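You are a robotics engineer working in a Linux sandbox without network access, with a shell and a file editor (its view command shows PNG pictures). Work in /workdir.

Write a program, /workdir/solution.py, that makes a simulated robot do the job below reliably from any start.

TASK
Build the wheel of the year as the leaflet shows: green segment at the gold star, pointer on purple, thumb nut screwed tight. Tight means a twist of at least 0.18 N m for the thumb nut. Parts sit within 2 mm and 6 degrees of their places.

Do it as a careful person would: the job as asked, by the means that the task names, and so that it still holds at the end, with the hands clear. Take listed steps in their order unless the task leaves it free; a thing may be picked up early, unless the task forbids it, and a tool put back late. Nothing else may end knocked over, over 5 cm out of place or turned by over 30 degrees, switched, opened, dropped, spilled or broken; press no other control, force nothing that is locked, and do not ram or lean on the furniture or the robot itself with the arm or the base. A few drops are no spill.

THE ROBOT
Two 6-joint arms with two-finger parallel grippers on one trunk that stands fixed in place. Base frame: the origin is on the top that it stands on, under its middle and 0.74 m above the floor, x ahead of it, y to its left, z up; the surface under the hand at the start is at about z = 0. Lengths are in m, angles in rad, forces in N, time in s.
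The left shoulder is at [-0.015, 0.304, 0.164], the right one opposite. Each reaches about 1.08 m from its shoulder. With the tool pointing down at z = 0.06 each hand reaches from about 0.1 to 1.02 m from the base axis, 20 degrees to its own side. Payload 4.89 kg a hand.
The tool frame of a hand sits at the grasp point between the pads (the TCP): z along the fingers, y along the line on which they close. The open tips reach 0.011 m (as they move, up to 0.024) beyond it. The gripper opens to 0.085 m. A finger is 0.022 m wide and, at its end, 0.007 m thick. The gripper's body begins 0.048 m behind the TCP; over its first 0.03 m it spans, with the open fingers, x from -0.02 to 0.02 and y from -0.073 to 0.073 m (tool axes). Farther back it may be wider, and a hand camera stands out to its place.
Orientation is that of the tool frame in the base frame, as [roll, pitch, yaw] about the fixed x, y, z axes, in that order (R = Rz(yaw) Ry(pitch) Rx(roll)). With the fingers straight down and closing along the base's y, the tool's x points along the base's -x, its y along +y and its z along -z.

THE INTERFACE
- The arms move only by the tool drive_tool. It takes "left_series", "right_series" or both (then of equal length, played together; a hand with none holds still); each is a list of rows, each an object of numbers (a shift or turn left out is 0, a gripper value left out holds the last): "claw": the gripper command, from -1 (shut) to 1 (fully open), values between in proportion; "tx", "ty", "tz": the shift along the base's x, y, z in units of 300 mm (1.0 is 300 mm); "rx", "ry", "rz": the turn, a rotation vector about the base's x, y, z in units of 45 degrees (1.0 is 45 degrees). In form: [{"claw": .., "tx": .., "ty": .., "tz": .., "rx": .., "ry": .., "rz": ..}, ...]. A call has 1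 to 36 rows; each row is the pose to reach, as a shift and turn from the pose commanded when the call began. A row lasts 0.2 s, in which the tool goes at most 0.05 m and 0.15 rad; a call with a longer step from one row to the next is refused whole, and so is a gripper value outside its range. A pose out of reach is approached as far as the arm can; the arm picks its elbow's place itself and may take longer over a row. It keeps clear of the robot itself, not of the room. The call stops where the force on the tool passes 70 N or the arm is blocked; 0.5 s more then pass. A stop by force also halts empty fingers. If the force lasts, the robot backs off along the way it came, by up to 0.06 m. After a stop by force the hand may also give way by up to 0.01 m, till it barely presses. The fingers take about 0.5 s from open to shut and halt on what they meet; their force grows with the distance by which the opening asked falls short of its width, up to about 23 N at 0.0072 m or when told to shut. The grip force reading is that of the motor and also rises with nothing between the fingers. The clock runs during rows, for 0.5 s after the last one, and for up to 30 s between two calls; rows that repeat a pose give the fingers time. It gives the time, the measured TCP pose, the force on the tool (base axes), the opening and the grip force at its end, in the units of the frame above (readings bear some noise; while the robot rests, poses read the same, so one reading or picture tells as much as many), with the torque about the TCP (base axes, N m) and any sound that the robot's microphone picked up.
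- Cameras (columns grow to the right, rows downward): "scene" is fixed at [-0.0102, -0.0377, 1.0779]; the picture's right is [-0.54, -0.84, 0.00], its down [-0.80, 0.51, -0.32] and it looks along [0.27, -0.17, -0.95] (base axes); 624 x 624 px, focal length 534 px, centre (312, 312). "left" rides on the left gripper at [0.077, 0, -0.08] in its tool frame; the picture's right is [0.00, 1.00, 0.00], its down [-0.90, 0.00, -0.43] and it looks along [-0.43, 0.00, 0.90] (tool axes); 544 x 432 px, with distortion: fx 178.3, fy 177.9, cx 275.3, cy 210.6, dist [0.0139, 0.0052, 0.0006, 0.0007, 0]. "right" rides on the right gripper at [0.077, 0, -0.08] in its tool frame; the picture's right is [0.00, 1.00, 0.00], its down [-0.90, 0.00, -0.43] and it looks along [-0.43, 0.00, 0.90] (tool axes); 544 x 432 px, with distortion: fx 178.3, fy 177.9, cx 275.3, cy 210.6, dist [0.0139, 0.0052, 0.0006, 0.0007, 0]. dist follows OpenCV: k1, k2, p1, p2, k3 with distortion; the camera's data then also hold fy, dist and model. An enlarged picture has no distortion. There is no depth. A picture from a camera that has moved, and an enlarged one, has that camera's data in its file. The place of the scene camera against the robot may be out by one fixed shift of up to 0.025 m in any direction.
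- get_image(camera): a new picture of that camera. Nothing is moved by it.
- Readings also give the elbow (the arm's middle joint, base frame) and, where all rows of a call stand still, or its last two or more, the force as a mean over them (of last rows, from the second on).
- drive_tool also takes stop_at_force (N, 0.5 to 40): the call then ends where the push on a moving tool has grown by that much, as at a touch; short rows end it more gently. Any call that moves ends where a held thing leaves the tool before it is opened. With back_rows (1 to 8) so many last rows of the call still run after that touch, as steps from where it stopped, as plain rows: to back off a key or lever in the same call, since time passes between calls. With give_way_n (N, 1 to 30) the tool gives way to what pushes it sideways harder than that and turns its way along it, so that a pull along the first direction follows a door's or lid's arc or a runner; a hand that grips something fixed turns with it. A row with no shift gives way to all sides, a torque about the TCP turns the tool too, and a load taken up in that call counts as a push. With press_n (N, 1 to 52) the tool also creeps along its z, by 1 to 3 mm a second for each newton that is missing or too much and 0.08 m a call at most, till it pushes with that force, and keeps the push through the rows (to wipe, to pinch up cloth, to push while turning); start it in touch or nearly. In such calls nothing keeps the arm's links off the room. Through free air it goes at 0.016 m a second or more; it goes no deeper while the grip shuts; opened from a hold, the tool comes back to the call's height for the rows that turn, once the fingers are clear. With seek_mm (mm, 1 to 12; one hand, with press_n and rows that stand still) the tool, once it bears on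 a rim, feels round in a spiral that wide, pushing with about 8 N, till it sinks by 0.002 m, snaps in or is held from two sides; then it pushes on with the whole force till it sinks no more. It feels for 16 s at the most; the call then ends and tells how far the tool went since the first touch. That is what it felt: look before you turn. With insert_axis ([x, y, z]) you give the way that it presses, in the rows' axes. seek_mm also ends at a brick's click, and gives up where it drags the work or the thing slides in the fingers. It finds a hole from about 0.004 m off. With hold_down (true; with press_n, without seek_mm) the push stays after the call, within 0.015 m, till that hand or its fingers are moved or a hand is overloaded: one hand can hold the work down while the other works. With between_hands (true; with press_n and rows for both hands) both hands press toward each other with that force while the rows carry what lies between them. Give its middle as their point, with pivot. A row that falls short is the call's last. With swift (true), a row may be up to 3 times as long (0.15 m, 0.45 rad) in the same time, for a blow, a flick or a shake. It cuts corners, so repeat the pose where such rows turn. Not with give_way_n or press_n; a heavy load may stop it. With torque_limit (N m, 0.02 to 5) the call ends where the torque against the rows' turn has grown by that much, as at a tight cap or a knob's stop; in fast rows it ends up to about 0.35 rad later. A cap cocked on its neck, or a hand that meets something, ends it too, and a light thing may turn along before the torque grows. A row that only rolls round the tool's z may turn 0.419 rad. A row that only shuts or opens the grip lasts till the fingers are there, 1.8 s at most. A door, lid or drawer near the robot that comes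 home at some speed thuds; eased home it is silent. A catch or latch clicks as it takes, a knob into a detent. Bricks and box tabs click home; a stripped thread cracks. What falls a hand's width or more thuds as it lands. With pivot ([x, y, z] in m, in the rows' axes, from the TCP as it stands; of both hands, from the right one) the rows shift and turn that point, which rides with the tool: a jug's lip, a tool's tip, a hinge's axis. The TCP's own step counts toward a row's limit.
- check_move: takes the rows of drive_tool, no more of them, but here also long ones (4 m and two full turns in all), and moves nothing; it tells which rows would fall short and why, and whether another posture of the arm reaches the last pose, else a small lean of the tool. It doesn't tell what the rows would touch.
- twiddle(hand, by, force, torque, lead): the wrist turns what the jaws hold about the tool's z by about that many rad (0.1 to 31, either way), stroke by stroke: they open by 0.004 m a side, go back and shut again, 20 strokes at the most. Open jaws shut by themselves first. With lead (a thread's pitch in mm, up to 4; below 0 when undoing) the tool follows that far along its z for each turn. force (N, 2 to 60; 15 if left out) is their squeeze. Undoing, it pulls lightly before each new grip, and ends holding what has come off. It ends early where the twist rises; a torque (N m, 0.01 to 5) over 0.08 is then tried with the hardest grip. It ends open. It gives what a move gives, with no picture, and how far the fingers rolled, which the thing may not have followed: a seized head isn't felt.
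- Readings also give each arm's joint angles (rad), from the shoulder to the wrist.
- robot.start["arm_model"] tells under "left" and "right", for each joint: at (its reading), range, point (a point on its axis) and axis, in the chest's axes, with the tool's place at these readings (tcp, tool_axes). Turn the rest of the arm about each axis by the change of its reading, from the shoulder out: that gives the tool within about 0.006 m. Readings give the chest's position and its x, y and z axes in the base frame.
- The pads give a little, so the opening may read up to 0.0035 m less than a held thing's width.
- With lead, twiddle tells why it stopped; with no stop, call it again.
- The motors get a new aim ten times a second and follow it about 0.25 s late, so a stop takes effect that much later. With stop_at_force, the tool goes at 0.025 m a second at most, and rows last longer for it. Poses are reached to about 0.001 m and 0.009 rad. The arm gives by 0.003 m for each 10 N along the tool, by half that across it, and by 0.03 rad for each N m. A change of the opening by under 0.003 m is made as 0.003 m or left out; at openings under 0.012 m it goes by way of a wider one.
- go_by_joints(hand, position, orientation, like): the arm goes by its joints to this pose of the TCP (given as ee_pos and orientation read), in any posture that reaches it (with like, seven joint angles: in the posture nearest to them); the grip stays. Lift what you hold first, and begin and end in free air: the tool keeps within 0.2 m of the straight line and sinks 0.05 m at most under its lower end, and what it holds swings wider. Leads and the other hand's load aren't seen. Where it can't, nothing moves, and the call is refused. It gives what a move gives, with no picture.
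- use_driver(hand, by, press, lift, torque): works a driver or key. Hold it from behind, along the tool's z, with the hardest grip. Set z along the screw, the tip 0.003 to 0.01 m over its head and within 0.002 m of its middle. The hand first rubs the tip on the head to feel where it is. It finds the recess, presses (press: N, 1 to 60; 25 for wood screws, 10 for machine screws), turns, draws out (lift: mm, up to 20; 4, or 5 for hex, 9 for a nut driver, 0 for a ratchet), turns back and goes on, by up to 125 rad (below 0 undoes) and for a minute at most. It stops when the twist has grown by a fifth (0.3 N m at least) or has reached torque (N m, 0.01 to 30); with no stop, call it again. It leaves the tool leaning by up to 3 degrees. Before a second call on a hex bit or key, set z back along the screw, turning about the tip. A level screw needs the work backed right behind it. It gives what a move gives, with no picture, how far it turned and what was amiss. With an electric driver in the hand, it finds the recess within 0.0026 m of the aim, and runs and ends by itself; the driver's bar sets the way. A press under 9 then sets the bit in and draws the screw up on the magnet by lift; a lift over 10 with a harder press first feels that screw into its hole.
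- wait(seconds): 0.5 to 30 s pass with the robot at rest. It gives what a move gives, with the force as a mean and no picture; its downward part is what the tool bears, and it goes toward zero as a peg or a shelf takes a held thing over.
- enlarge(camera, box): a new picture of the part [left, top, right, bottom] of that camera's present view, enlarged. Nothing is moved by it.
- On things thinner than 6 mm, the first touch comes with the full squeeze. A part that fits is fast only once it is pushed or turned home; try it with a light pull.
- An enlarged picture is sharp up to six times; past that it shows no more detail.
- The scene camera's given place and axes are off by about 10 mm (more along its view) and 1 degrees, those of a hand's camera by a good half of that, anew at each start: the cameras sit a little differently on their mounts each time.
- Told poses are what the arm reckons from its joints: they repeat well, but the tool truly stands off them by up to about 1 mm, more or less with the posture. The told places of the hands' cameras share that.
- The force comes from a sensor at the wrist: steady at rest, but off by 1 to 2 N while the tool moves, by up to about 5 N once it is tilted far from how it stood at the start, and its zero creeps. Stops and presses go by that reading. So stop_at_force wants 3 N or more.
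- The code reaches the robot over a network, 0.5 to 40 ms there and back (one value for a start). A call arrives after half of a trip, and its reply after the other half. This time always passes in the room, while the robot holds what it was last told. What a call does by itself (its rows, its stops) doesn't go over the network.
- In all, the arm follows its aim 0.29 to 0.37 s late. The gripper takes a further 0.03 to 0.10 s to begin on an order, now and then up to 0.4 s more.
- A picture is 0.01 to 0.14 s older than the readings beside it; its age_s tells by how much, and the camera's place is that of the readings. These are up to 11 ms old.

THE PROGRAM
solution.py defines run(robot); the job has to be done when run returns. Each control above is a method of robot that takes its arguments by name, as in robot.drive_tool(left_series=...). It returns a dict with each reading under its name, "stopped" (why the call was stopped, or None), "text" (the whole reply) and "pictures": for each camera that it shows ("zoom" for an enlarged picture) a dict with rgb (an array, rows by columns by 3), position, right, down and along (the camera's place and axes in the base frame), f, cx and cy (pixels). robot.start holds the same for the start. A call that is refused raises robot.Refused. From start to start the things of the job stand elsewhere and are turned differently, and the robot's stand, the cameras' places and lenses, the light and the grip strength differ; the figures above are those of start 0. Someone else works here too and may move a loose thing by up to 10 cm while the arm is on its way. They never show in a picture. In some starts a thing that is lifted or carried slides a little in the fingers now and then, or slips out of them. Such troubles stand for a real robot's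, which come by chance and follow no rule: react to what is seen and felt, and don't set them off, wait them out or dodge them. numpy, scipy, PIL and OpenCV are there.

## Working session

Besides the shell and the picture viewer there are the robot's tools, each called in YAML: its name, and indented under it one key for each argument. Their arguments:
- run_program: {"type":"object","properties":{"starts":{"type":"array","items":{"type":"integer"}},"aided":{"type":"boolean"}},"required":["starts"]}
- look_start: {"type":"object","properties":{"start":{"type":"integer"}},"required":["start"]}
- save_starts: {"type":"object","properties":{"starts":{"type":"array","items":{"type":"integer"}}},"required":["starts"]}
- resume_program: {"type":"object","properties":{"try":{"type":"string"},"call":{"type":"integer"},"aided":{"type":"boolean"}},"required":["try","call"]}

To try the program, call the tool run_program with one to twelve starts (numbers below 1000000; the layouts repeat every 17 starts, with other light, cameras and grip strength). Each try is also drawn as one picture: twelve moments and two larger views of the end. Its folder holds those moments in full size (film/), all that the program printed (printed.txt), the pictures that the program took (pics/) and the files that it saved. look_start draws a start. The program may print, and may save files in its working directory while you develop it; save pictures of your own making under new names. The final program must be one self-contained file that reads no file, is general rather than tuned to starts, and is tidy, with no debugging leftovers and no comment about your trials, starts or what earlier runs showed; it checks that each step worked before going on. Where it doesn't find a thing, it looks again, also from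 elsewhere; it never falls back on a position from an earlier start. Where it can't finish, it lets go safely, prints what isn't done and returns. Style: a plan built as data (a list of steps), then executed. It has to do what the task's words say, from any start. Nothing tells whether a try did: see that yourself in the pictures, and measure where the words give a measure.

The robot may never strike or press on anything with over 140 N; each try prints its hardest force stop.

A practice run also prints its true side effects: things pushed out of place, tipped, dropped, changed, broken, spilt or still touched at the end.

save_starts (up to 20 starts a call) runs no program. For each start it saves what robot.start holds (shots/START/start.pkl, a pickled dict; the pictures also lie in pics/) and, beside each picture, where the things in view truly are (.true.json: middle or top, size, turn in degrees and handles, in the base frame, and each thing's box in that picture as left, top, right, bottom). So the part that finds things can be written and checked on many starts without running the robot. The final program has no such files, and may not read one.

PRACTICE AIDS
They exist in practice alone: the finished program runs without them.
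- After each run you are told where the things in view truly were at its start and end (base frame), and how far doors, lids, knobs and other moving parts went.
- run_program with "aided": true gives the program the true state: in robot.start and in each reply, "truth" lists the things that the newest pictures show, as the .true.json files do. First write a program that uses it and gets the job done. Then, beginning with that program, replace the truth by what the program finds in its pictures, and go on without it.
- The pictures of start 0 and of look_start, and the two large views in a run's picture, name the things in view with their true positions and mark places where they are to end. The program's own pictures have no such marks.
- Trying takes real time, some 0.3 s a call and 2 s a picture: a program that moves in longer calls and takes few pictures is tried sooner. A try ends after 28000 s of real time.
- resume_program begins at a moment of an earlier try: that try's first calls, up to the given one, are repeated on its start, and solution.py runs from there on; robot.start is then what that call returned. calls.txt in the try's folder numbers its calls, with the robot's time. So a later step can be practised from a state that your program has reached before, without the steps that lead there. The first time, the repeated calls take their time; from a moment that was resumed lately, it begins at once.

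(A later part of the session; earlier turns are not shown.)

View /workdir/view/a.png

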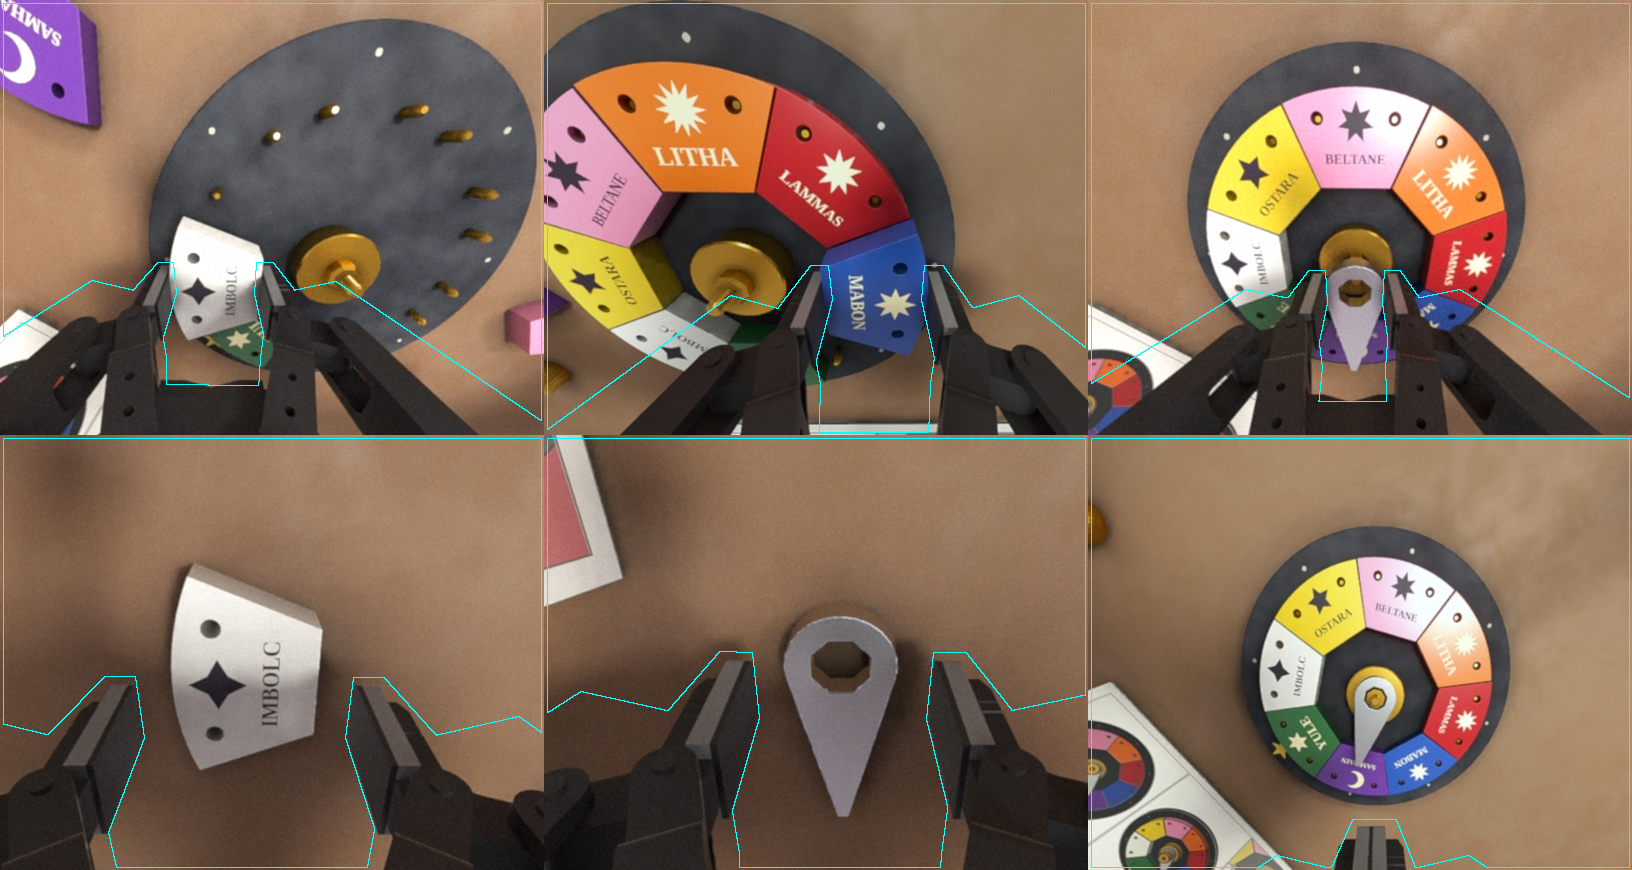

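```bash
cd /workdir && cat build.sh && wc -l src/*.py dbg.py && cat src/a_head.py src/b_shapes.py
```

```text
#!/bin/sh
cd /workdir
cat src/[a-z]_*.py > solution.py
[ "$1" = final ] || cat dbg.py >> solution.py
python3 -m pyflakes solution.py 2>/dev/null; python3 -m py_compile solution.py; wc -l solution.py
   92 src/a_head.py
  127 src/b_shapes.py
  152 src/c_vision.py
  157 src/d_arm.py
  166 src/e_bench.py
  321 src/f_job.py
   67 dbg.py
 1082 total
"""Builds the wheel of the year: eight segments, the pointer and the thumb nut.

One arm works at a time while the other is parked behind its own base. Each hand camera is first
calibrated on the slate disc. Parts are found by their outlines, measured again in the fingers,
lined up with the disc in the same picture, set down under a force guard and then inspected.
"""
from dataclasses import dataclass, field
from itertools import product

import cv2
import numpy as np
from scipy import fft, ndimage
from scipy.optimize import least_squares, linear_sum_assignment
from scipy.spatial.transform import Rotation

# The wheel, clockwise from the gold star.
COLOURS = ("green", "white", "yellow", "pink", "orange", "red", "blue", "purple")

PLAN = [
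    ("get_ready",),
    ("survey", "left"),
    ("survey", "right"),
    *[("mount", colour) for colour in COLOURS],
    ("mount", "pointer"),
    ("mount", "nut"),
    ("tighten",),
    ("inspect",),
]


class Setback(Exception):
    """A step went wrong, but may work on another attempt."""


class OutOfReach(Setback):
    """The arm has no way to a pose, and has not moved."""


# ---------------------------------------------------------------- poses (4 x 4 matrices)

def shift(x=0.0, y=0.0, z=0.0):
    pose = np.eye(4)
    pose[:3, 3] = x, y, z
    return pose


def turn(x=0.0, y=0.0, z=0.0):
    pose = np.eye(4)
    pose[:3, :3] = Rotation.from_rotvec([x, y, z]).as_matrix()
    return pose


def nudge(vector):
    """The pose for three shifts and a rotation vector."""
    return shift(*vector[:3]) @ turn(*vector[3:])


def inverse(pose):
    return np.linalg.inv(pose)


def apply(pose, points):
    return np.asarray(points) @ pose[:3, :3].T + pose[:3, 3]


def rotation_between(start, end):
    """The rotation vector, in base axes, that takes one pose's attitude to another's."""
    return Rotation.from_matrix(end[:3, :3] @ start[:3, :3].T).as_rotvec()


def gap(a, b):
    """The level distance between two poses."""
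    return np.linalg.norm(a[:2, 3] - b[:2, 3])


def tilt(pose):
    return np.arccos(np.clip(pose[2, 2], -1, 1))


def heading(pose):
    return np.arctan2(pose[1, 0], pose[0, 0])


def wrap(angle):
    return (angle + np.pi) % (2 * np.pi) - np.pi


def at_height(pose, z):
    return shift(z=z - pose[2, 3]) @ pose


DOWN = np.diag([-1.0, 1.0, -1.0, 1.0])


# ---------------------------------------------------------------- shapes of the things

def circle(radius, x=0.0, y=0.0, count=16, start=0.0):
    angles = start + np.arange(count) * 2 * np.pi / count
    return np.c_[x + radius * np.cos(angles), y + radius * np.sin(angles)]


def edge(polygon, z, spacing=0.002, foot=False):
    """Points along an anticlockwise polygon, as rows of x, y, z, outward normal, foot flag."""
    rows = []
    for a, b in zip(polygon, np.roll(polygon, -1, axis=0)):
        length = np.linalg.norm(b - a)
        count = max(1, round(length / spacing))
        normal = (b[1] - a[1]) / length, (a[0] - b[0]) / length, 0.0
        rows += [(*(a + (b - a) * (i + 0.5) / count), z, *normal, foot) for i in range(count)]
    return np.array(rows)


@dataclass(eq=False)
class Shape:
    """A flat part: origin on its underside, gripped across its y axis."""
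    outline: np.ndarray
    height: float
    edges: np.ndarray
    turns: np.ndarray

    @property
    def radius(self):
        return np.linalg.norm(self.outline, axis=1).max()

    @property
    def width(self):
        return np.ptp(self.outline[:, 1])

    @property
    def corners(self):
        return np.vstack([np.c_[self.outline, np.full(len(self.outline), z)] for z in (0, self.height)])


DISC_RADIUS, DISC_TOP, HUB_TOP, BOSS_TOP, STUD_TOP, PEG_TOP = 0.125, 0.016, 0.034, 0.0425, 0.054, 0.0283
SLOT_RADIUS, MARK_RADIUS, PEG_RADIAL, PEG_ACROSS = 0.077, 0.1127, 0.088, 0.021
SLOT_ANGLE = np.pi / 4
ALL_TURNS = np.radians(np.arange(0, 360, 5))


def segment_shape():
    arc = np.linspace(0.3865, -0.3865, 13)
    outline = np.vstack([[(-0.0210, 0.052), (0.0210, 0.052)], 0.102 * np.c_[np.sin(arc), np.cos(arc)]])
    outline -= 0, SLOT_RADIUS
    holes = [edge(circle(0.0033, x, PEG_RADIAL - SLOT_RADIUS), 0.016) for x in (-PEG_ACROSS, PEG_ACROSS)]
    edges = [edge(outline, 0.016), edge(outline, 0.0002, 0.004, foot=True), *holes]
    return Shape(outline, 0.016, np.vstack(edges), ALL_TURNS)


def pointer_shape():
    arc = np.linspace(1.335, 2 * np.pi - 1.335, 21)
    outline = np.vstack([[(0.066, -0.002), (0.066, 0.002)], np.c_[0.0176 * np.cos(arc), 0.0178 * np.sin(arc)]])
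    edges = [edge(outline, 0.010), edge(circle(0.0101, count=8, start=np.pi / 8), 0.010)]
    return Shape(outline, 0.010, np.vstack(edges), ALL_TURNS)


def nut_shape():
    edges = [edge(circle(0.01345, count=32), 0.017), edge(circle(0.0146, count=32), 0.0, 0.004, foot=True),
             edge(circle(0.0042, count=24), 0.017)]
    return Shape(circle(0.0148, count=32), 0.017, np.vstack(edges), np.zeros(1))


def rim_shape():
    edges = [edge(circle(DISC_RADIUS, count=120), DISC_TOP - 0.001, 0.01),
             edge(circle(0.025, count=32), HUB_TOP - 0.001, 0.01)]
    return Shape(circle(DISC_RADIUS, count=32), DISC_TOP - 0.001, np.vstack(edges), np.zeros(1))


def disc_shape():
    rim = rim_shape()
    star = np.tile([0.0108, 0.0043], 5)[:, None] * circle(1.0, count=10) + (MARK_RADIUS, 0)
    edges = [rim.edges, edge(star, DISC_TOP, 0.003)]
    for slot in range(8):
        frame = turn(z=slot * SLOT_ANGLE)
        if slot:
            edges.append(edge(circle(0.0018, *apply(frame, (MARK_RADIUS, 0, 0))[:2], count=12), DISC_TOP))
        for across in (-PEG_ACROSS, PEG_ACROSS):
            edges.append(edge(circle(0.0016, *apply(frame, (PEG_RADIAL, across, 0))[:2], count=8), PEG_TOP))
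    return Shape(rim.outline, rim.height, np.vstack(edges), rim.turns)


SEGMENT, POINTER, NUT, RIM, DISC = segment_shape(), pointer_shape(), nut_shape(), rim_shape(), disc_shape()
SHAPES = {**dict.fromkeys(COLOURS, SEGMENT), "pointer": POINTER, "nut": NUT}

# Where each part belongs, in the disc's frame (x toward the star). The nut's place is the one
# where it drops to on the stud before it is turned.
SEATS = {colour: turn(z=-slot * SLOT_ANGLE) @ shift(SLOT_RADIUS, 0, DISC_TOP) @ turn(z=-np.pi / 2)
         for slot, colour in enumerate(COLOURS)}
SEATS["pointer"] = turn(z=-COLOURS.index("purple") * SLOT_ANGLE) @ shift(z=HUB_TOP)
SEATS["nut"] = shift(z=0.050)


def finger_reach(opening):
    """How far the fingertips stand beyond the TCP; the fingers swing on links as they open."""
    return 0.057 * np.sqrt(1 - (opening / 0.114 - 0.094) ** 2) - 0.0327


def gripper_blocks(opening):
    """The corners, in the tool frame, of blocks that enclose the fingers and their links."""
    tip, inner = finger_reach(opening), opening / 2
    blocks = [list(product((-0.02, 0.02), (-0.04, 0.04), (-0.07, -0.056)))]
    for side in (-1, 1):
        pad = [(x, side * y, z) for x in (-0.0115, 0.0115)
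               for y, z in ((inner, tip), (inner + 0.009, tip), (inner + 0.016, tip - 0.04), (inner, tip - 0.04))]
        links = [(x, side * y, z) for x in (-0.019, 0.019)
                 for y, z in ((inner - 0.002, tip - 0.04), (inner + 0.03, tip - 0.03), (0.078, -0.07), (0.012, -0.07))]
        blocks += [pad, links]
    return [np.array(block) for block in blocks]


# Balls (x, y, z, radius in the tool frame) that stand for the fingers, links, camera and wrist.
HAND_BALLS = np.array([(0, -0.03, 0, 0.02), (0, 0.03, 0, 0.02), (0, -0.05, -0.06, 0.023), (0, 0.05, -0.06, 0.023),
                       (0.077, 0, -0.085, 0.03), (0, 0, -0.13, 0.045), (0, 0, -0.22, 0.055)])
CLUTTER_TOP = 0.29


def grip_pose(shape, spin=0.0, lean=0.0):
    """The tool's pose in a part's frame, its tips just off the table. A lean raises the camera."""
    pad_height = 0.0022 + 0.008 * np.cos(lean) + 0.011 * np.sin(lean)
    return turn(z=spin) @ shift(z=pad_height) @ turn(y=lean) @ DOWN @ shift(z=0.008 - finger_reach(shape.width))
```

```bash
cd /workdir && cat src/c_vision.py src/d_arm.py
```

```text
# ---------------------------------------------------------------- seeing

# How far a fit may stray from its guess: three shifts and three turns in the part's frame.
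IN_PLANE = np.array([1e-2, 1e-2, 3e-5, 1e-4, 1e-4, 0.2])
IN_FINGERS = np.array([1e-2, 1e-2, 1e-2, 1e-3, 0.2, 0.2])
FREE = np.array([1e-2, 1e-2, 1e-2, 0.2, 0.2, 0.2])


def chroma(rgb):
    """Hue and saturation as one complex number."""
    rgb = np.asarray(rgb, float)
    return rgb @ np.exp(2j * np.pi / 3 * np.arange(3)) / np.maximum(rgb.max(axis=-1), 1)


def told_camera(picture):
    pose = shift(*picture["position"])
    pose[:3, :3] = Rotation.from_matrix(np.c_[picture["right"], picture["down"], picture["along"]]).as_matrix()
    return pose


class View:
    """An undistorted picture of a hand camera, with the parts that the gripper hides masked."""

    def __init__(self, picture, arm):
        self.told = told_camera(picture)
        self.camera, self.table_colour = self.told @ arm.mount_error, arm.table_colour
        self.f, self.centre = picture["f"], np.array([picture["cx"], picture["cy"]]) - 0.5
        self.rgb = np.ascontiguousarray(picture["rgb"][..., :3])
        self.level = self.rgb.astype(np.float32) + 30
        self.tone = np.log(self.level)
        self.clear = np.zeros(self.rgb.shape[:2], np.uint8)
        self.clear[3:-3, 3:-3] = 1
        for block in gripper_blocks(arm.opening):
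            self.hide(apply(arm.pose, block))

    def project(self, points):
        local = apply(inverse(self.camera), points)
        return self.f * local[..., :2] / np.maximum(local[..., 2:], 1e-3) + self.centre

    def hide(self, corners):
        hull = cv2.convexHull(np.round(self.project(corners)).astype(np.int32))
        cv2.fillConvexPoly(self.clear, hull, 0)

    @staticmethod
    def pick(image, pixels):
        pixels = np.clip(pixels, -9, 9999).astype(np.float32)
        grid = pixels.reshape(len(pixels), -1, 2)
        values = cv2.remap(image, grid, None, cv2.INTER_LINEAR, borderMode=cv2.BORDER_REPLICATE)
        return values.reshape(pixels.shape[:-1] + image.shape[2:])

    def sees(self, points):
        return self.pick(self.clear, self.project(points)) > 0

    def colours(self, points):
        """The colours at those of the points that are in sight."""
        return self.pick(self.rgb, self.project(points))[self.sees(points)].astype(float)

    def shows_table(self, points):
        return abs(chroma(self.pick(self.rgb, self.project(points))) - self.table_colour) < 0.13

    def pixel_size(self, point):
        return max(apply(inverse(self.camera), point)[2], 0.02) / self.f

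    def edges_near(self, pixels, normals, reach):
        """The offset to the nearest clear edge along each normal, in pixels, and its strength."""
        offsets = np.arange(-reach - 2, reach + 2.01, 0.5)
        line = pixels[:, None] + offsets[:, None] * normals[:, None]
        along = normals[:, None, ::-1] * (1, -1)
        profile = sum(self.pick(self.level, line + side * along) for side in (-1, 0, 1))
        profile /= profile.mean(axis=1, keepdims=True)
        slope = 2 * np.linalg.norm(ndimage.gaussian_filter1d(profile, 1.6, axis=1, order=1), axis=2)
        before, middle, after = slope[:, 3:-5], slope[:, 4:-4], slope[:, 5:-3]
        strength = middle ** 2 / (middle ** 2 + 0.05 ** 2) * (middle >= before) * (middle > after)
        merit = strength * middle ** 0.25 * np.exp(-0.5 * (offsets[4:-4] / (0.7 * reach)) ** 2)
        best = np.arange(len(pixels)), merit.argmax(axis=1)
        bend = np.minimum(before[best] - 2 * middle[best] + after[best], -1e-9)
        fraction = np.clip(0.5 * (before[best] - after[best]) / bend, -0.5, 0.5)
        return offsets[4:-4][best[1]] + 0.5 * fraction, strength[best]


def edge_terms(view, shape, pose, reach):
    """Linearised distances from a shape's visible edges to those in the picture."""
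    points, normals = apply(pose, shape.edges[:, :3]), shape.edges[:, 3:6] @ pose[:3, :3].T
    sight = view.camera[:3, 3] - points
    facing = (sight * normals).sum(axis=1) / np.linalg.norm(sight, axis=1)
    keep = view.sees(points) & ((shape.edges[:, 6] == 0) | (facing > 0.15))
    if keep.sum() < 8:
        return np.zeros((0, 6)), np.zeros(0), np.zeros(0)
    points, pixels = points[keep], view.project(points[keep])
    along = view.project(points + 1e-4 * np.cross(pose[:3, 2], normals[keep])) - pixels
    across = along[:, ::-1] * (1, -1) / np.linalg.norm(along, axis=1, keepdims=True)
    size = view.pixel_size(pose[:3, 3])
    offsets, strength = view.edges_near(pixels, across, max(reach / size, 1.5))
    moved = [view.project(apply(pose @ nudge(1e-5 * axis), shape.edges[keep, :3])) for axis in np.eye(6)]
    slopes = np.stack([((m - pixels) * across).sum(axis=1) / 1e-5 for m in moved], axis=1)
    return slopes * size, offsets * size, strength


def fit(views, shape, guess, leeway, reach=0.004):
    """Fits a shape's edges to the pictures. Gives its pose and the share of edges that match."""
    pose = guess
    fine = max(0.0003, 0.6 * min(view.pixel_size(guess[:3, 3]) for view in views))
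    for scale in np.r_[np.geomspace(max(reach, 2 * fine), 2 * fine, 7), 2 * fine, 2 * fine]:
        slopes, offsets, strength = map(np.concatenate, zip(*(edge_terms(v, shape, pose, scale) for v in views)))
        if len(offsets) < 20:
            return guess, 0.0
        relative = inverse(guess) @ pose
        strayed = np.r_[relative[:3, 3], rotation_between(np.eye(4), relative)]
        stiffness = (0.3 * scale / leeway) ** 2
        step = np.zeros(6)
        for _ in range(4):
            weights = strength / (1 + ((offsets - slopes @ step) / (0.3 * scale)) ** 2) ** 2
            step = np.linalg.solve((slopes.T * weights) @ slopes + np.diag(stiffness),
                                   slopes.T @ (weights * offsets) - stiffness * strayed)
        pose = pose @ nudge(step)
    return pose, float(np.mean((abs(offsets) < 1.3 * fine) & (strength > 0.3)))


def plane_grid(frame, half, step):
    axis = np.arange(-round(half / step), round(half / step) + 1) * step
    x, y = np.meshgrid(axis, axis, indexing="ij")
    return axis, apply(frame, np.stack([x, y, np.zeros_like(x)], axis=-1))


def candidates(view, shape, frame, half, count, turns=None):
    """The poses within a square on the frame's x-y plane where the shape's outline matches best."""
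    turns = shape.turns if turns is None else turns
    step = np.clip(half / 100, 0.001, 0.0016)
    axis, points = plane_grid(frame @ shift(z=shape.height), half + shape.radius, step)
    blur = max(0.01, 0.4 * step / view.pixel_size(frame[:3, 3]))
    flat = view.pick(cv2.GaussianBlur(view.tone, (0, 0), blur), view.project(points))
    slope = (ndimage.gaussian_filter(flat, (1, 1, 0), order=(1, 0, 0))
             + 1j * ndimage.gaussian_filter(flat, (1, 1, 0), order=(0, 1, 0)))
    directions = (slope ** 2).sum(axis=2) / ((abs(slope) ** 2).sum(axis=2) + 0.04 ** 2) * view.sees(points)
    size = [fft.next_fast_len(len(axis))] * 2
    spectrum = fft.fft2(directions.astype(np.complex64), size)
    top = shape.edges[shape.edges[:, 2] == shape.height]
    best, best_turn = np.zeros((2, *directions.shape))
    for angle in turns:
        cells = np.round(apply(turn(z=angle), top[:, :3])[:, :2] / step).astype(int)
        kernel = np.zeros(size, np.complex64)
        np.add.at(kernel, tuple(cells.T), ((top[:, 3] + 1j * top[:, 4]) * np.exp(1j * angle)) ** 2 / len(top))
        score = fft.ifft2(spectrum * fft.fft2(kernel).conj()).real[:len(axis), :len(axis)]
        best_turn[score > best] = angle
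        best = np.maximum(best, score)
    inside = abs(axis) <= half
    best *= np.outer(inside, inside) * (best == ndimage.maximum_filter(best, 9))
    order = np.argsort(-best, axis=None)[:count]
    return [frame @ shift(axis[i], axis[j]) @ turn(z=best_turn[i, j])
            for i, j in zip(*np.unravel_index(order, best.shape)) if best[i, j] > 0.3]


# ---------------------------------------------------------------- moving

WRIST_OFFSET = 0.134  # the tool stands this far beside the plane of its arm
HIGH = 0.34           # with the TCP this high, the hand clears everything on the table
FULL_OPENING = 0.085

# The way to the parking place, between the arm's base and the mast: inward bearing, radius.
PARKING = ((0.9, 0.36), (1.55, 0.258), (2.85, 0.258), (3.1, 0.45))


class Arm:
    """One arm with its gripper and camera."""

    def __init__(self, robot, side):
        self.robot, self.side, self.sign = robot, side, 1 if side == "left" else -1
        self.base = np.add(robot.start["arm_model"][side]["point"][0], robot.start["chest position"])[:2]
        self.read(robot.start)
        self.lens = robot.start["pictures"][side]
        self.camera_mount = inverse(self.pose) @ told_camera(self.lens)
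        self.mount_error, self.table_colour = np.eye(4), None
        self.parked = self.laden = False

    def read(self, reply):
        self.pose = shift(*reply[f"{self.side}_ee_pos"])
        self.pose[:3, :3] = Rotation.from_euler("xyz", reply[f"{self.side}_orientation"]).as_matrix()
        self.opening = reply[f"{self.side}_width"]
        return reply

    def look(self, centre, half):
        """An enlarged picture of a level square."""
        height, width = self.lens["rgb"].shape[:2]
        square = np.array(list(product((-half, half), (-half, half), (0, 0.03))))
        local = apply(inverse(self.pose @ self.camera_mount @ self.mount_error), centre[:3, 3] + square)
        pixels = self.lens["f"] * local[:, :2] / np.maximum(local[:, 2:], 0.01) + (self.lens["cx"], self.lens["cy"])
        low, high = (np.clip(p, 0, (width, height)).astype(int) for p in (pixels.min(axis=0), pixels.max(axis=0)))
        if (high - low).min() < 20:
            raise Setback("the place to look at is out of sight")
        picture = self.robot.enlarge(camera=self.side, box=[*low.tolist(), *high.tolist()])["pictures"]["zoom"]
        return View(picture, self)

    def plane(self, bearing, radius):
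        """The heading of the arm's plane for a TCP at this bearing and radius."""
        return bearing + self.sign * np.arcsin(min(WRIST_OFFSET / radius, 1))

    def polar(self, pose):
        """A pose as bearing and radius about the base, height, wrist roll and lean (x, y)."""
        x, y = pose[:2, 3] - self.base
        bearing, radius = wrap(np.arctan2(y, x) + self.sign) - self.sign, np.hypot(x, y)
        upright = pose @ DOWN
        lean = np.array([-upright[1, 2], upright[0, 2]]) / np.sinc(tilt(upright) / np.pi)
        roll = wrap(heading(turn(*-lean) @ upright) - self.plane(bearing, radius))
        return np.array([bearing, radius, pose[2, 3], roll, *lean])

    def cartesian(self, polar):
        bearing, radius, z, roll, *lean = polar
        x, y = self.base + radius * np.array([np.cos(bearing), np.sin(bearing)])
        return shift(x, y, z) @ turn(*lean) @ turn(z=self.plane(bearing, radius) + roll) @ DOWN

    def path(self, waypoints, stride=1.0):
        """Poses a row apart along polar waypoints, so that the wrist never passes its stop."""
        poses = []
        for a, b in zip(waypoints, waypoints[1:]):
            samples = [self.cartesian(polar) for polar in np.linspace(a, b, 9)]
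            length = max(np.linalg.norm(q[:3, 3] - p[:3, 3]) for p, q in zip(samples, samples[1:]))
            angle = max(np.linalg.norm(rotation_between(p, q)) for p, q in zip(samples, samples[1:]))
            rows = 8 * max(length / (0.024 if self.laden else 0.045), angle / 0.135)
            poses += [self.cartesian(polar) for polar in np.linspace(a, b, int(np.ceil(rows / stride)) + 1)[1:]]
        return poses

    def rows(self, poses):
        rows, last = [], np.zeros(3)
        for pose in poses:
            vector = rotation_between(self.pose, pose)
            the_long_way = vector * (1 - 2 * np.pi / max(np.linalg.norm(vector), 1e-9))
            last = min(vector, the_long_way, key=lambda option: np.linalg.norm(option - last))
            values = np.r_[(pose[:3, 3] - self.pose[:3, 3]) / 0.3, last / (np.pi / 4)]
            rows.append(dict(zip(("tx", "ty", "tz", "rx", "ry", "rz"), values.tolist())))
        return rows

    def can_follow(self, waypoints):
        waypoints = [self.polar(self.pose), *waypoints]
        stride = len(self.path(waypoints)) / (36 - len(waypoints))
        try:
            reply = self.robot.check_move(**{f"{self.side}_series": self.rows(self.path(waypoints, max(stride, 1)))})
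        except self.robot.Refused:
            return False
        return "every row is in reach" in reply["text"]

    def drive(self, poses, opening=None, **options):
        claw = {} if opening is None else {"claw": float(np.clip(2 * opening / FULL_OPENING - 1, -1, 1))}
        rows = [{**row, **claw} for row in self.rows(poses)]
        return self.read(self.robot.drive_tool(**{f"{self.side}_series": rows}, **options))["stopped"]

    def follow(self, waypoints):
        """Goes along polar waypoints and checks that the hand arrives."""
        poses = self.path([self.polar(self.pose), *waypoints])
        for first in range(0, len(poses), 34):
            stretch = poses[first:first + 34]
            stopped = self.drive(stretch + stretch[-1:])
            if stopped or np.linalg.norm(stretch[-1][:3, 3] - self.pose[:3, 3]) > 0.008:
                raise Setback(f"the {self.side} hand did not arrive ({stopped or 'out of reach'})")

    def glide(self, target, step=0.03, **options):
        """A short straight move. Gives the reason if it was stopped."""
        move, vector = target[:3, 3] - self.pose[:3, 3], rotation_between(self.pose, target)
        count = int(max(np.linalg.norm(move) / step, np.linalg.norm(vector) / 0.1)) + 1
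        attitude = shift(*-self.pose[:3, 3]) @ self.pose
        poses = [shift(*self.pose[:3, 3] + move * share) @ turn(*vector * share) @ attitude
                 for share in np.arange(1, count + 1) / count]
        return self.drive(poses + poses[-1:], **options)

    def set_opening(self, opening):
        self.drive([self.pose], opening)

    def ways_to(self, target, floor):
        """Ways to a pose that cross the table at the floor height or above, each with its detour."""
        start, end = self.polar(self.pose), self.polar(target)
        for height, bulge in product((floor, floor + 0.02, 0.2, HIGH), (0, -0.07, 0.07, -0.14)):
            up, down = climb(start, height), climb(end, height)
            middle = (up[-1] + down[-1]) / 2 + (0, bulge, 0, 0, 0, 0)
            yield [*up, middle, *down[::-1], end], 4 * abs(height - floor) + abs(bulge)

    def can_reach(self, *poses):
        """Whether the hand could come down from above to the first pose and go on through the rest."""
        goals = [self.polar(pose) for pose in poses]
        return self.can_follow([*climb(self.polar(self.pose), HIGH), *climb(goals[0], HIGH)[::-1], *goals])

    def parking_way(self):
        return [np.array([-self.sign * bearing, radius, HIGH + 0.02, 0, 0, 0]) for bearing, radius in PARKING]

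    def stand_aside(self):
        """Clears the middle of the table."""
        here = self.polar(self.pose)
        aside = np.array([-self.sign * 0.1, 0.33, HIGH + 0.02, np.clip(here[3], -2.5, 2.5), 0, 0])
        if not self.parked and abs(here - aside).max() > 0.03:
            self.follow([*climb(here, HIGH + 0.02), aside])

    def park(self):
        """Clears the arm's own side of the table as well."""
        if not self.parked:
            self.follow(climb(self.polar(self.pose), HIGH + 0.02) + self.parking_way())
            self.parked = True

    def unpark(self):
        if self.parked:
            self.follow(self.parking_way()[::-1])
            self.parked = False


def climb(polar, height):
    """Polar waypoints up to a height: straight up at first, then within easy reach at that height."""
    height = max(height, polar[2])
    clear = np.r_[polar[:2], min(polar[2] + 0.06, height), polar[3:]]
    easy = np.clip(polar[1], 0.26, 0.96 - 0.6 * height) if height > clear[2] else polar[1]
    return [clear, np.r_[polar[0], easy, height, polar[3:]]]
```

```bash
cd /workdir && cat src/e_bench.py
```

```text
# ---------------------------------------------------------------- knowing what lies where

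SURE, FAIR = 0.6, 0.45  # shares of matching edges: to believe a new find, and to confirm an old one
PAINTS = {"green": (75, 130, 65), "white": (242, 228, 215), "yellow": (238, 205, 50), "pink": (245, 150, 185),
          "orange": (250, 130, 50), "red": (190, 45, 45), "blue": (55, 95, 185), "purple": (130, 65, 165)}


def paint_mismatch(seen, colour):
    """How unlike a paint a colour is, given that glare washes every paint toward white."""
    glare = np.linspace(0, 1, 21)
    paint, white = chroma(PAINTS[colour]), chroma(PAINTS["white"])
    return (abs(seen - paint - glare * (white - paint)) + 0.3 * glare * abs(white - paint)).min()


def find_disc(view, around, half):
    """The disc's pose, with x toward the gold star, and how well it fits."""
    level = FREE * (1, 1, 1, 0.1, 0.1, 1)
    spikes, notches = circle(0.005, MARK_RADIUS, count=5), circle(0.0085, MARK_RADIUS, count=5, start=np.pi / 5)
    probes = np.c_[np.vstack([spikes, notches]), np.full(10, DISC_TOP)]
    found = [(around, 0.0)]
    for guess, height in product(candidates(view, RIM, around, half, 2), (-0.005, 0.005)):
        rim, _ = fit([view], RIM, guess @ shift(z=height), level, 0.008)
        poses = [rim @ turn(z=angle) for angle in np.radians(np.arange(0, 360, 0.5))]
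        gold = view.pick(view.tone, view.project(np.array([apply(pose, probes) for pose in poses]))) @ (1, 0.5, -1)
        found.append(fit([view], DISC, poses[np.argmax(gold @ np.repeat([1, -1], 5))], level, 0.002))
    return max(found, key=lambda result: result[1])


def solve_mount(sightings):
    """The camera's mounting error and the disc's pose that explain all (view, disc pose) pairs."""
    def rays(camera, disc):
        local = apply(inverse(camera) @ disc, DISC.corners)
        return local[:, :2] / local[:, 2:]

    def residuals(x):
        disc = shift(*x[6:9]) @ turn(z=x[9])
        errors = [rays(view.told @ nudge(x[:6]), disc) - rays(view.camera, seen) for view, seen in sightings]
        return np.r_[np.ravel(errors) / 0.01, x[:3] / 0.006, x[3:6] / 0.01, x[8] / 0.0007]

    first = sightings[0][1]
    x = least_squares(residuals, np.r_[np.zeros(6), first[:2, 3], 0, heading(first)]).x
    return nudge(x[:6]), shift(*x[6:9]) @ turn(z=x[9])


@dataclass(eq=False)
class Part:
    shape: Shape
    pose: np.ndarray
    colour: complex = 0j
    evidence: dict = field(default_factory=dict)
    mounted: bool = False

    def seen(self, view, pose, quality):
        """Records a sighting. Of the colours seen, the least washed-out is kept."""
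        outline = self.shape.outline
        face = view.colours(apply(pose, np.c_[0.7 * outline, np.full(len(outline), self.shape.height)]))
        if len(face):
            self.colour = max(self.colour, chroma(np.median(face, axis=0)), key=abs)
        self.evidence[tuple(view.told[:3, 3].round(2))] = quality
        self.pose = pose

    @property
    def certainty(self):
        """Above 1 for a real part. The nut's plain outline has to be seen from two places."""
        return sum(self.evidence.values()) / (1.1 if self.shape is NUT else 0.8)


class Bench:
    """The disc, the parts, and the footprint of everything else on the table."""
    CELL = 0.005

    def __init__(self):
        self.disc = np.eye(4)
        self.parts = []
        self.axis, self.cells = plane_grid(np.eye(4), 1.0, self.CELL)
        self.seen, self.open = np.zeros((2, *self.cells.shape[:2]), bool)
        self.room = np.ones(self.seen.shape)

    def seat(self, name):
        return self.disc @ SEATS[name]

    def move_disc(self, pose):
        for part in self.parts:
            if part.mounted:
                part.pose = pose @ inverse(self.disc) @ part.pose
        self.disc = pose

    def fit_disc(self, view):
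        """Brings the disc's pose up to date from a close picture. Tells whether it is still there."""
        for part in self.parts:
            if part.mounted:
                view.hide(apply(part.pose, part.shape.corners))
        fits = [fit([view], DISC, self.disc, IN_PLANE, reach) for reach in (0.002, 0.004, 0.008)]
        pose, quality = max(fits, key=lambda result: result[1])
        if quality > FAIR:
            self.move_disc(pose)
        return quality > FAIR

    def part(self, name):
        """The part of this name, or None. The segments are named all together, by their colours."""
        alike = [part for part in self.parts if part.shape is SHAPES[name] and part.certainty > 1]
        if name not in COLOURS:
            return max(alike, key=lambda part: part.certainty, default=None)
        costs = [[paint_mismatch(part.colour, colour) for part in alike] for colour in COLOURS]
        return {COLOURS[i]: alike[j] for i, j in zip(*linear_sum_assignment(costs)) if costs[i][j] < 0.35}.get(name)

    def known_at(self, shape, pose):
        return next((part for part in self.parts
                     if part.shape is shape and np.linalg.norm(part.pose[:3, 3] - pose[:3, 3]) < 0.012), None)

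    def add(self, shape, pose):
        self.parts.append(Part(shape, pose))
        return self.parts[-1]

    def scan(self, view, centre, half):
        """Records the parts that lie on the bare table within a square."""
        for shape in (SEGMENT, POINTER, NUT):
            rim = edge(shape.outline, shape.height / 2)
            ring = rim[:, :3] + 0.015 * rim[:, 3:6]
            for guess in candidates(view, shape, centre, half, 8):
                pose, quality = fit([view], shape, guess, IN_PLANE)
                around = apply(pose, ring)
                if quality > SURE and view.sees(around).mean() > 0.7 and view.shows_table(around).mean() > 0.5:
                    (self.known_at(shape, pose) or self.add(shape, pose)).seen(view, pose, quality)

    def scan_for_stray(self, views, shape, centre, half):
        """Looks in several pictures for an unknown part that may lie aslant, on top of anything."""
        slants = [turn()] + [turn(*circle(0.3, count=4)[i]) for i in range(4)]
        fits = []
        for view, height in product(views[-2:], (0.0, 0.018, 0.034)):
            for guess in candidates(view, shape, at_height(centre, height), half, 6):
                if not self.known_at(shape, guess):
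                    rough = [fit([view], shape, guess @ slant, FREE, 0.006) for slant in slants]
                    fits.append(fit(views, shape, max(rough, key=lambda result: result[1])[0], FREE, 0.008))
        fits = [(pose, quality) for pose, quality in fits if pose[2, 3] > -0.003 and not self.known_at(shape, pose)]
        pose, quality = max(fits, key=lambda result: result[1], default=(centre, 0))
        if quality > SURE:
            if pose[2, 3] < 0.003 and tilt(pose) < 0.06:
                pose = shift(*pose[:2, 3]) @ turn(z=heading(pose))
            part = self.add(shape, pose)
            for view in views:
                part.seen(view, pose, quality)
        return quality > SURE

    def map_clutter(self, view):
        """Whatever has never looked like table, disc or part is taken for something tall."""
        sight = view.sees(self.cells)
        covered = ndimage.binary_closing(sight & ~view.shows_table(self.cells), iterations=3)
        self.seen |= sight
        self.open |= ndimage.binary_erosion(sight, iterations=3) & ~ndimage.binary_fill_holes(covered)
        for pose, radius in [(self.disc, DISC_RADIUS)] + [(part.pose, part.shape.radius) for part in self.parts]:
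            self.open |= np.linalg.norm(self.cells[..., :2] - pose[:2, 3], axis=2) < radius + 0.005
        clutter = ndimage.binary_opening(ndimage.binary_erosion(self.seen, iterations=3) & ~self.open, iterations=2)
        self.room = self.CELL * (ndimage.distance_transform_edt(~clutter) - ndimage.distance_transform_edt(clutter))

    def crowding(self, tool_poses):
        """For each pose, how far the hand would intrude on a margin round the clutter."""
        centres = np.array([apply(pose, HAND_BALLS[:, :3]) for pose in tool_poses])
        cells = np.clip(np.round((centres[..., :2] - self.axis[0]) / self.CELL).astype(int), 0, len(self.axis) - 1)
        intrusion = np.maximum(HAND_BALLS[:, 3] + 0.03 - self.room[cells[..., 0], cells[..., 1]], 0)
        return ((intrusion / 0.03) ** 2 * (centres[..., 2] - HAND_BALLS[:, 3] < CLUTTER_TOP)).sum(axis=1)

    def hits_stud(self, part_poses):
        return any(gap(pose, self.disc) < 0.062 and pose[2, 3] < STUD_TOP + 0.002 for pose in part_poses)
```

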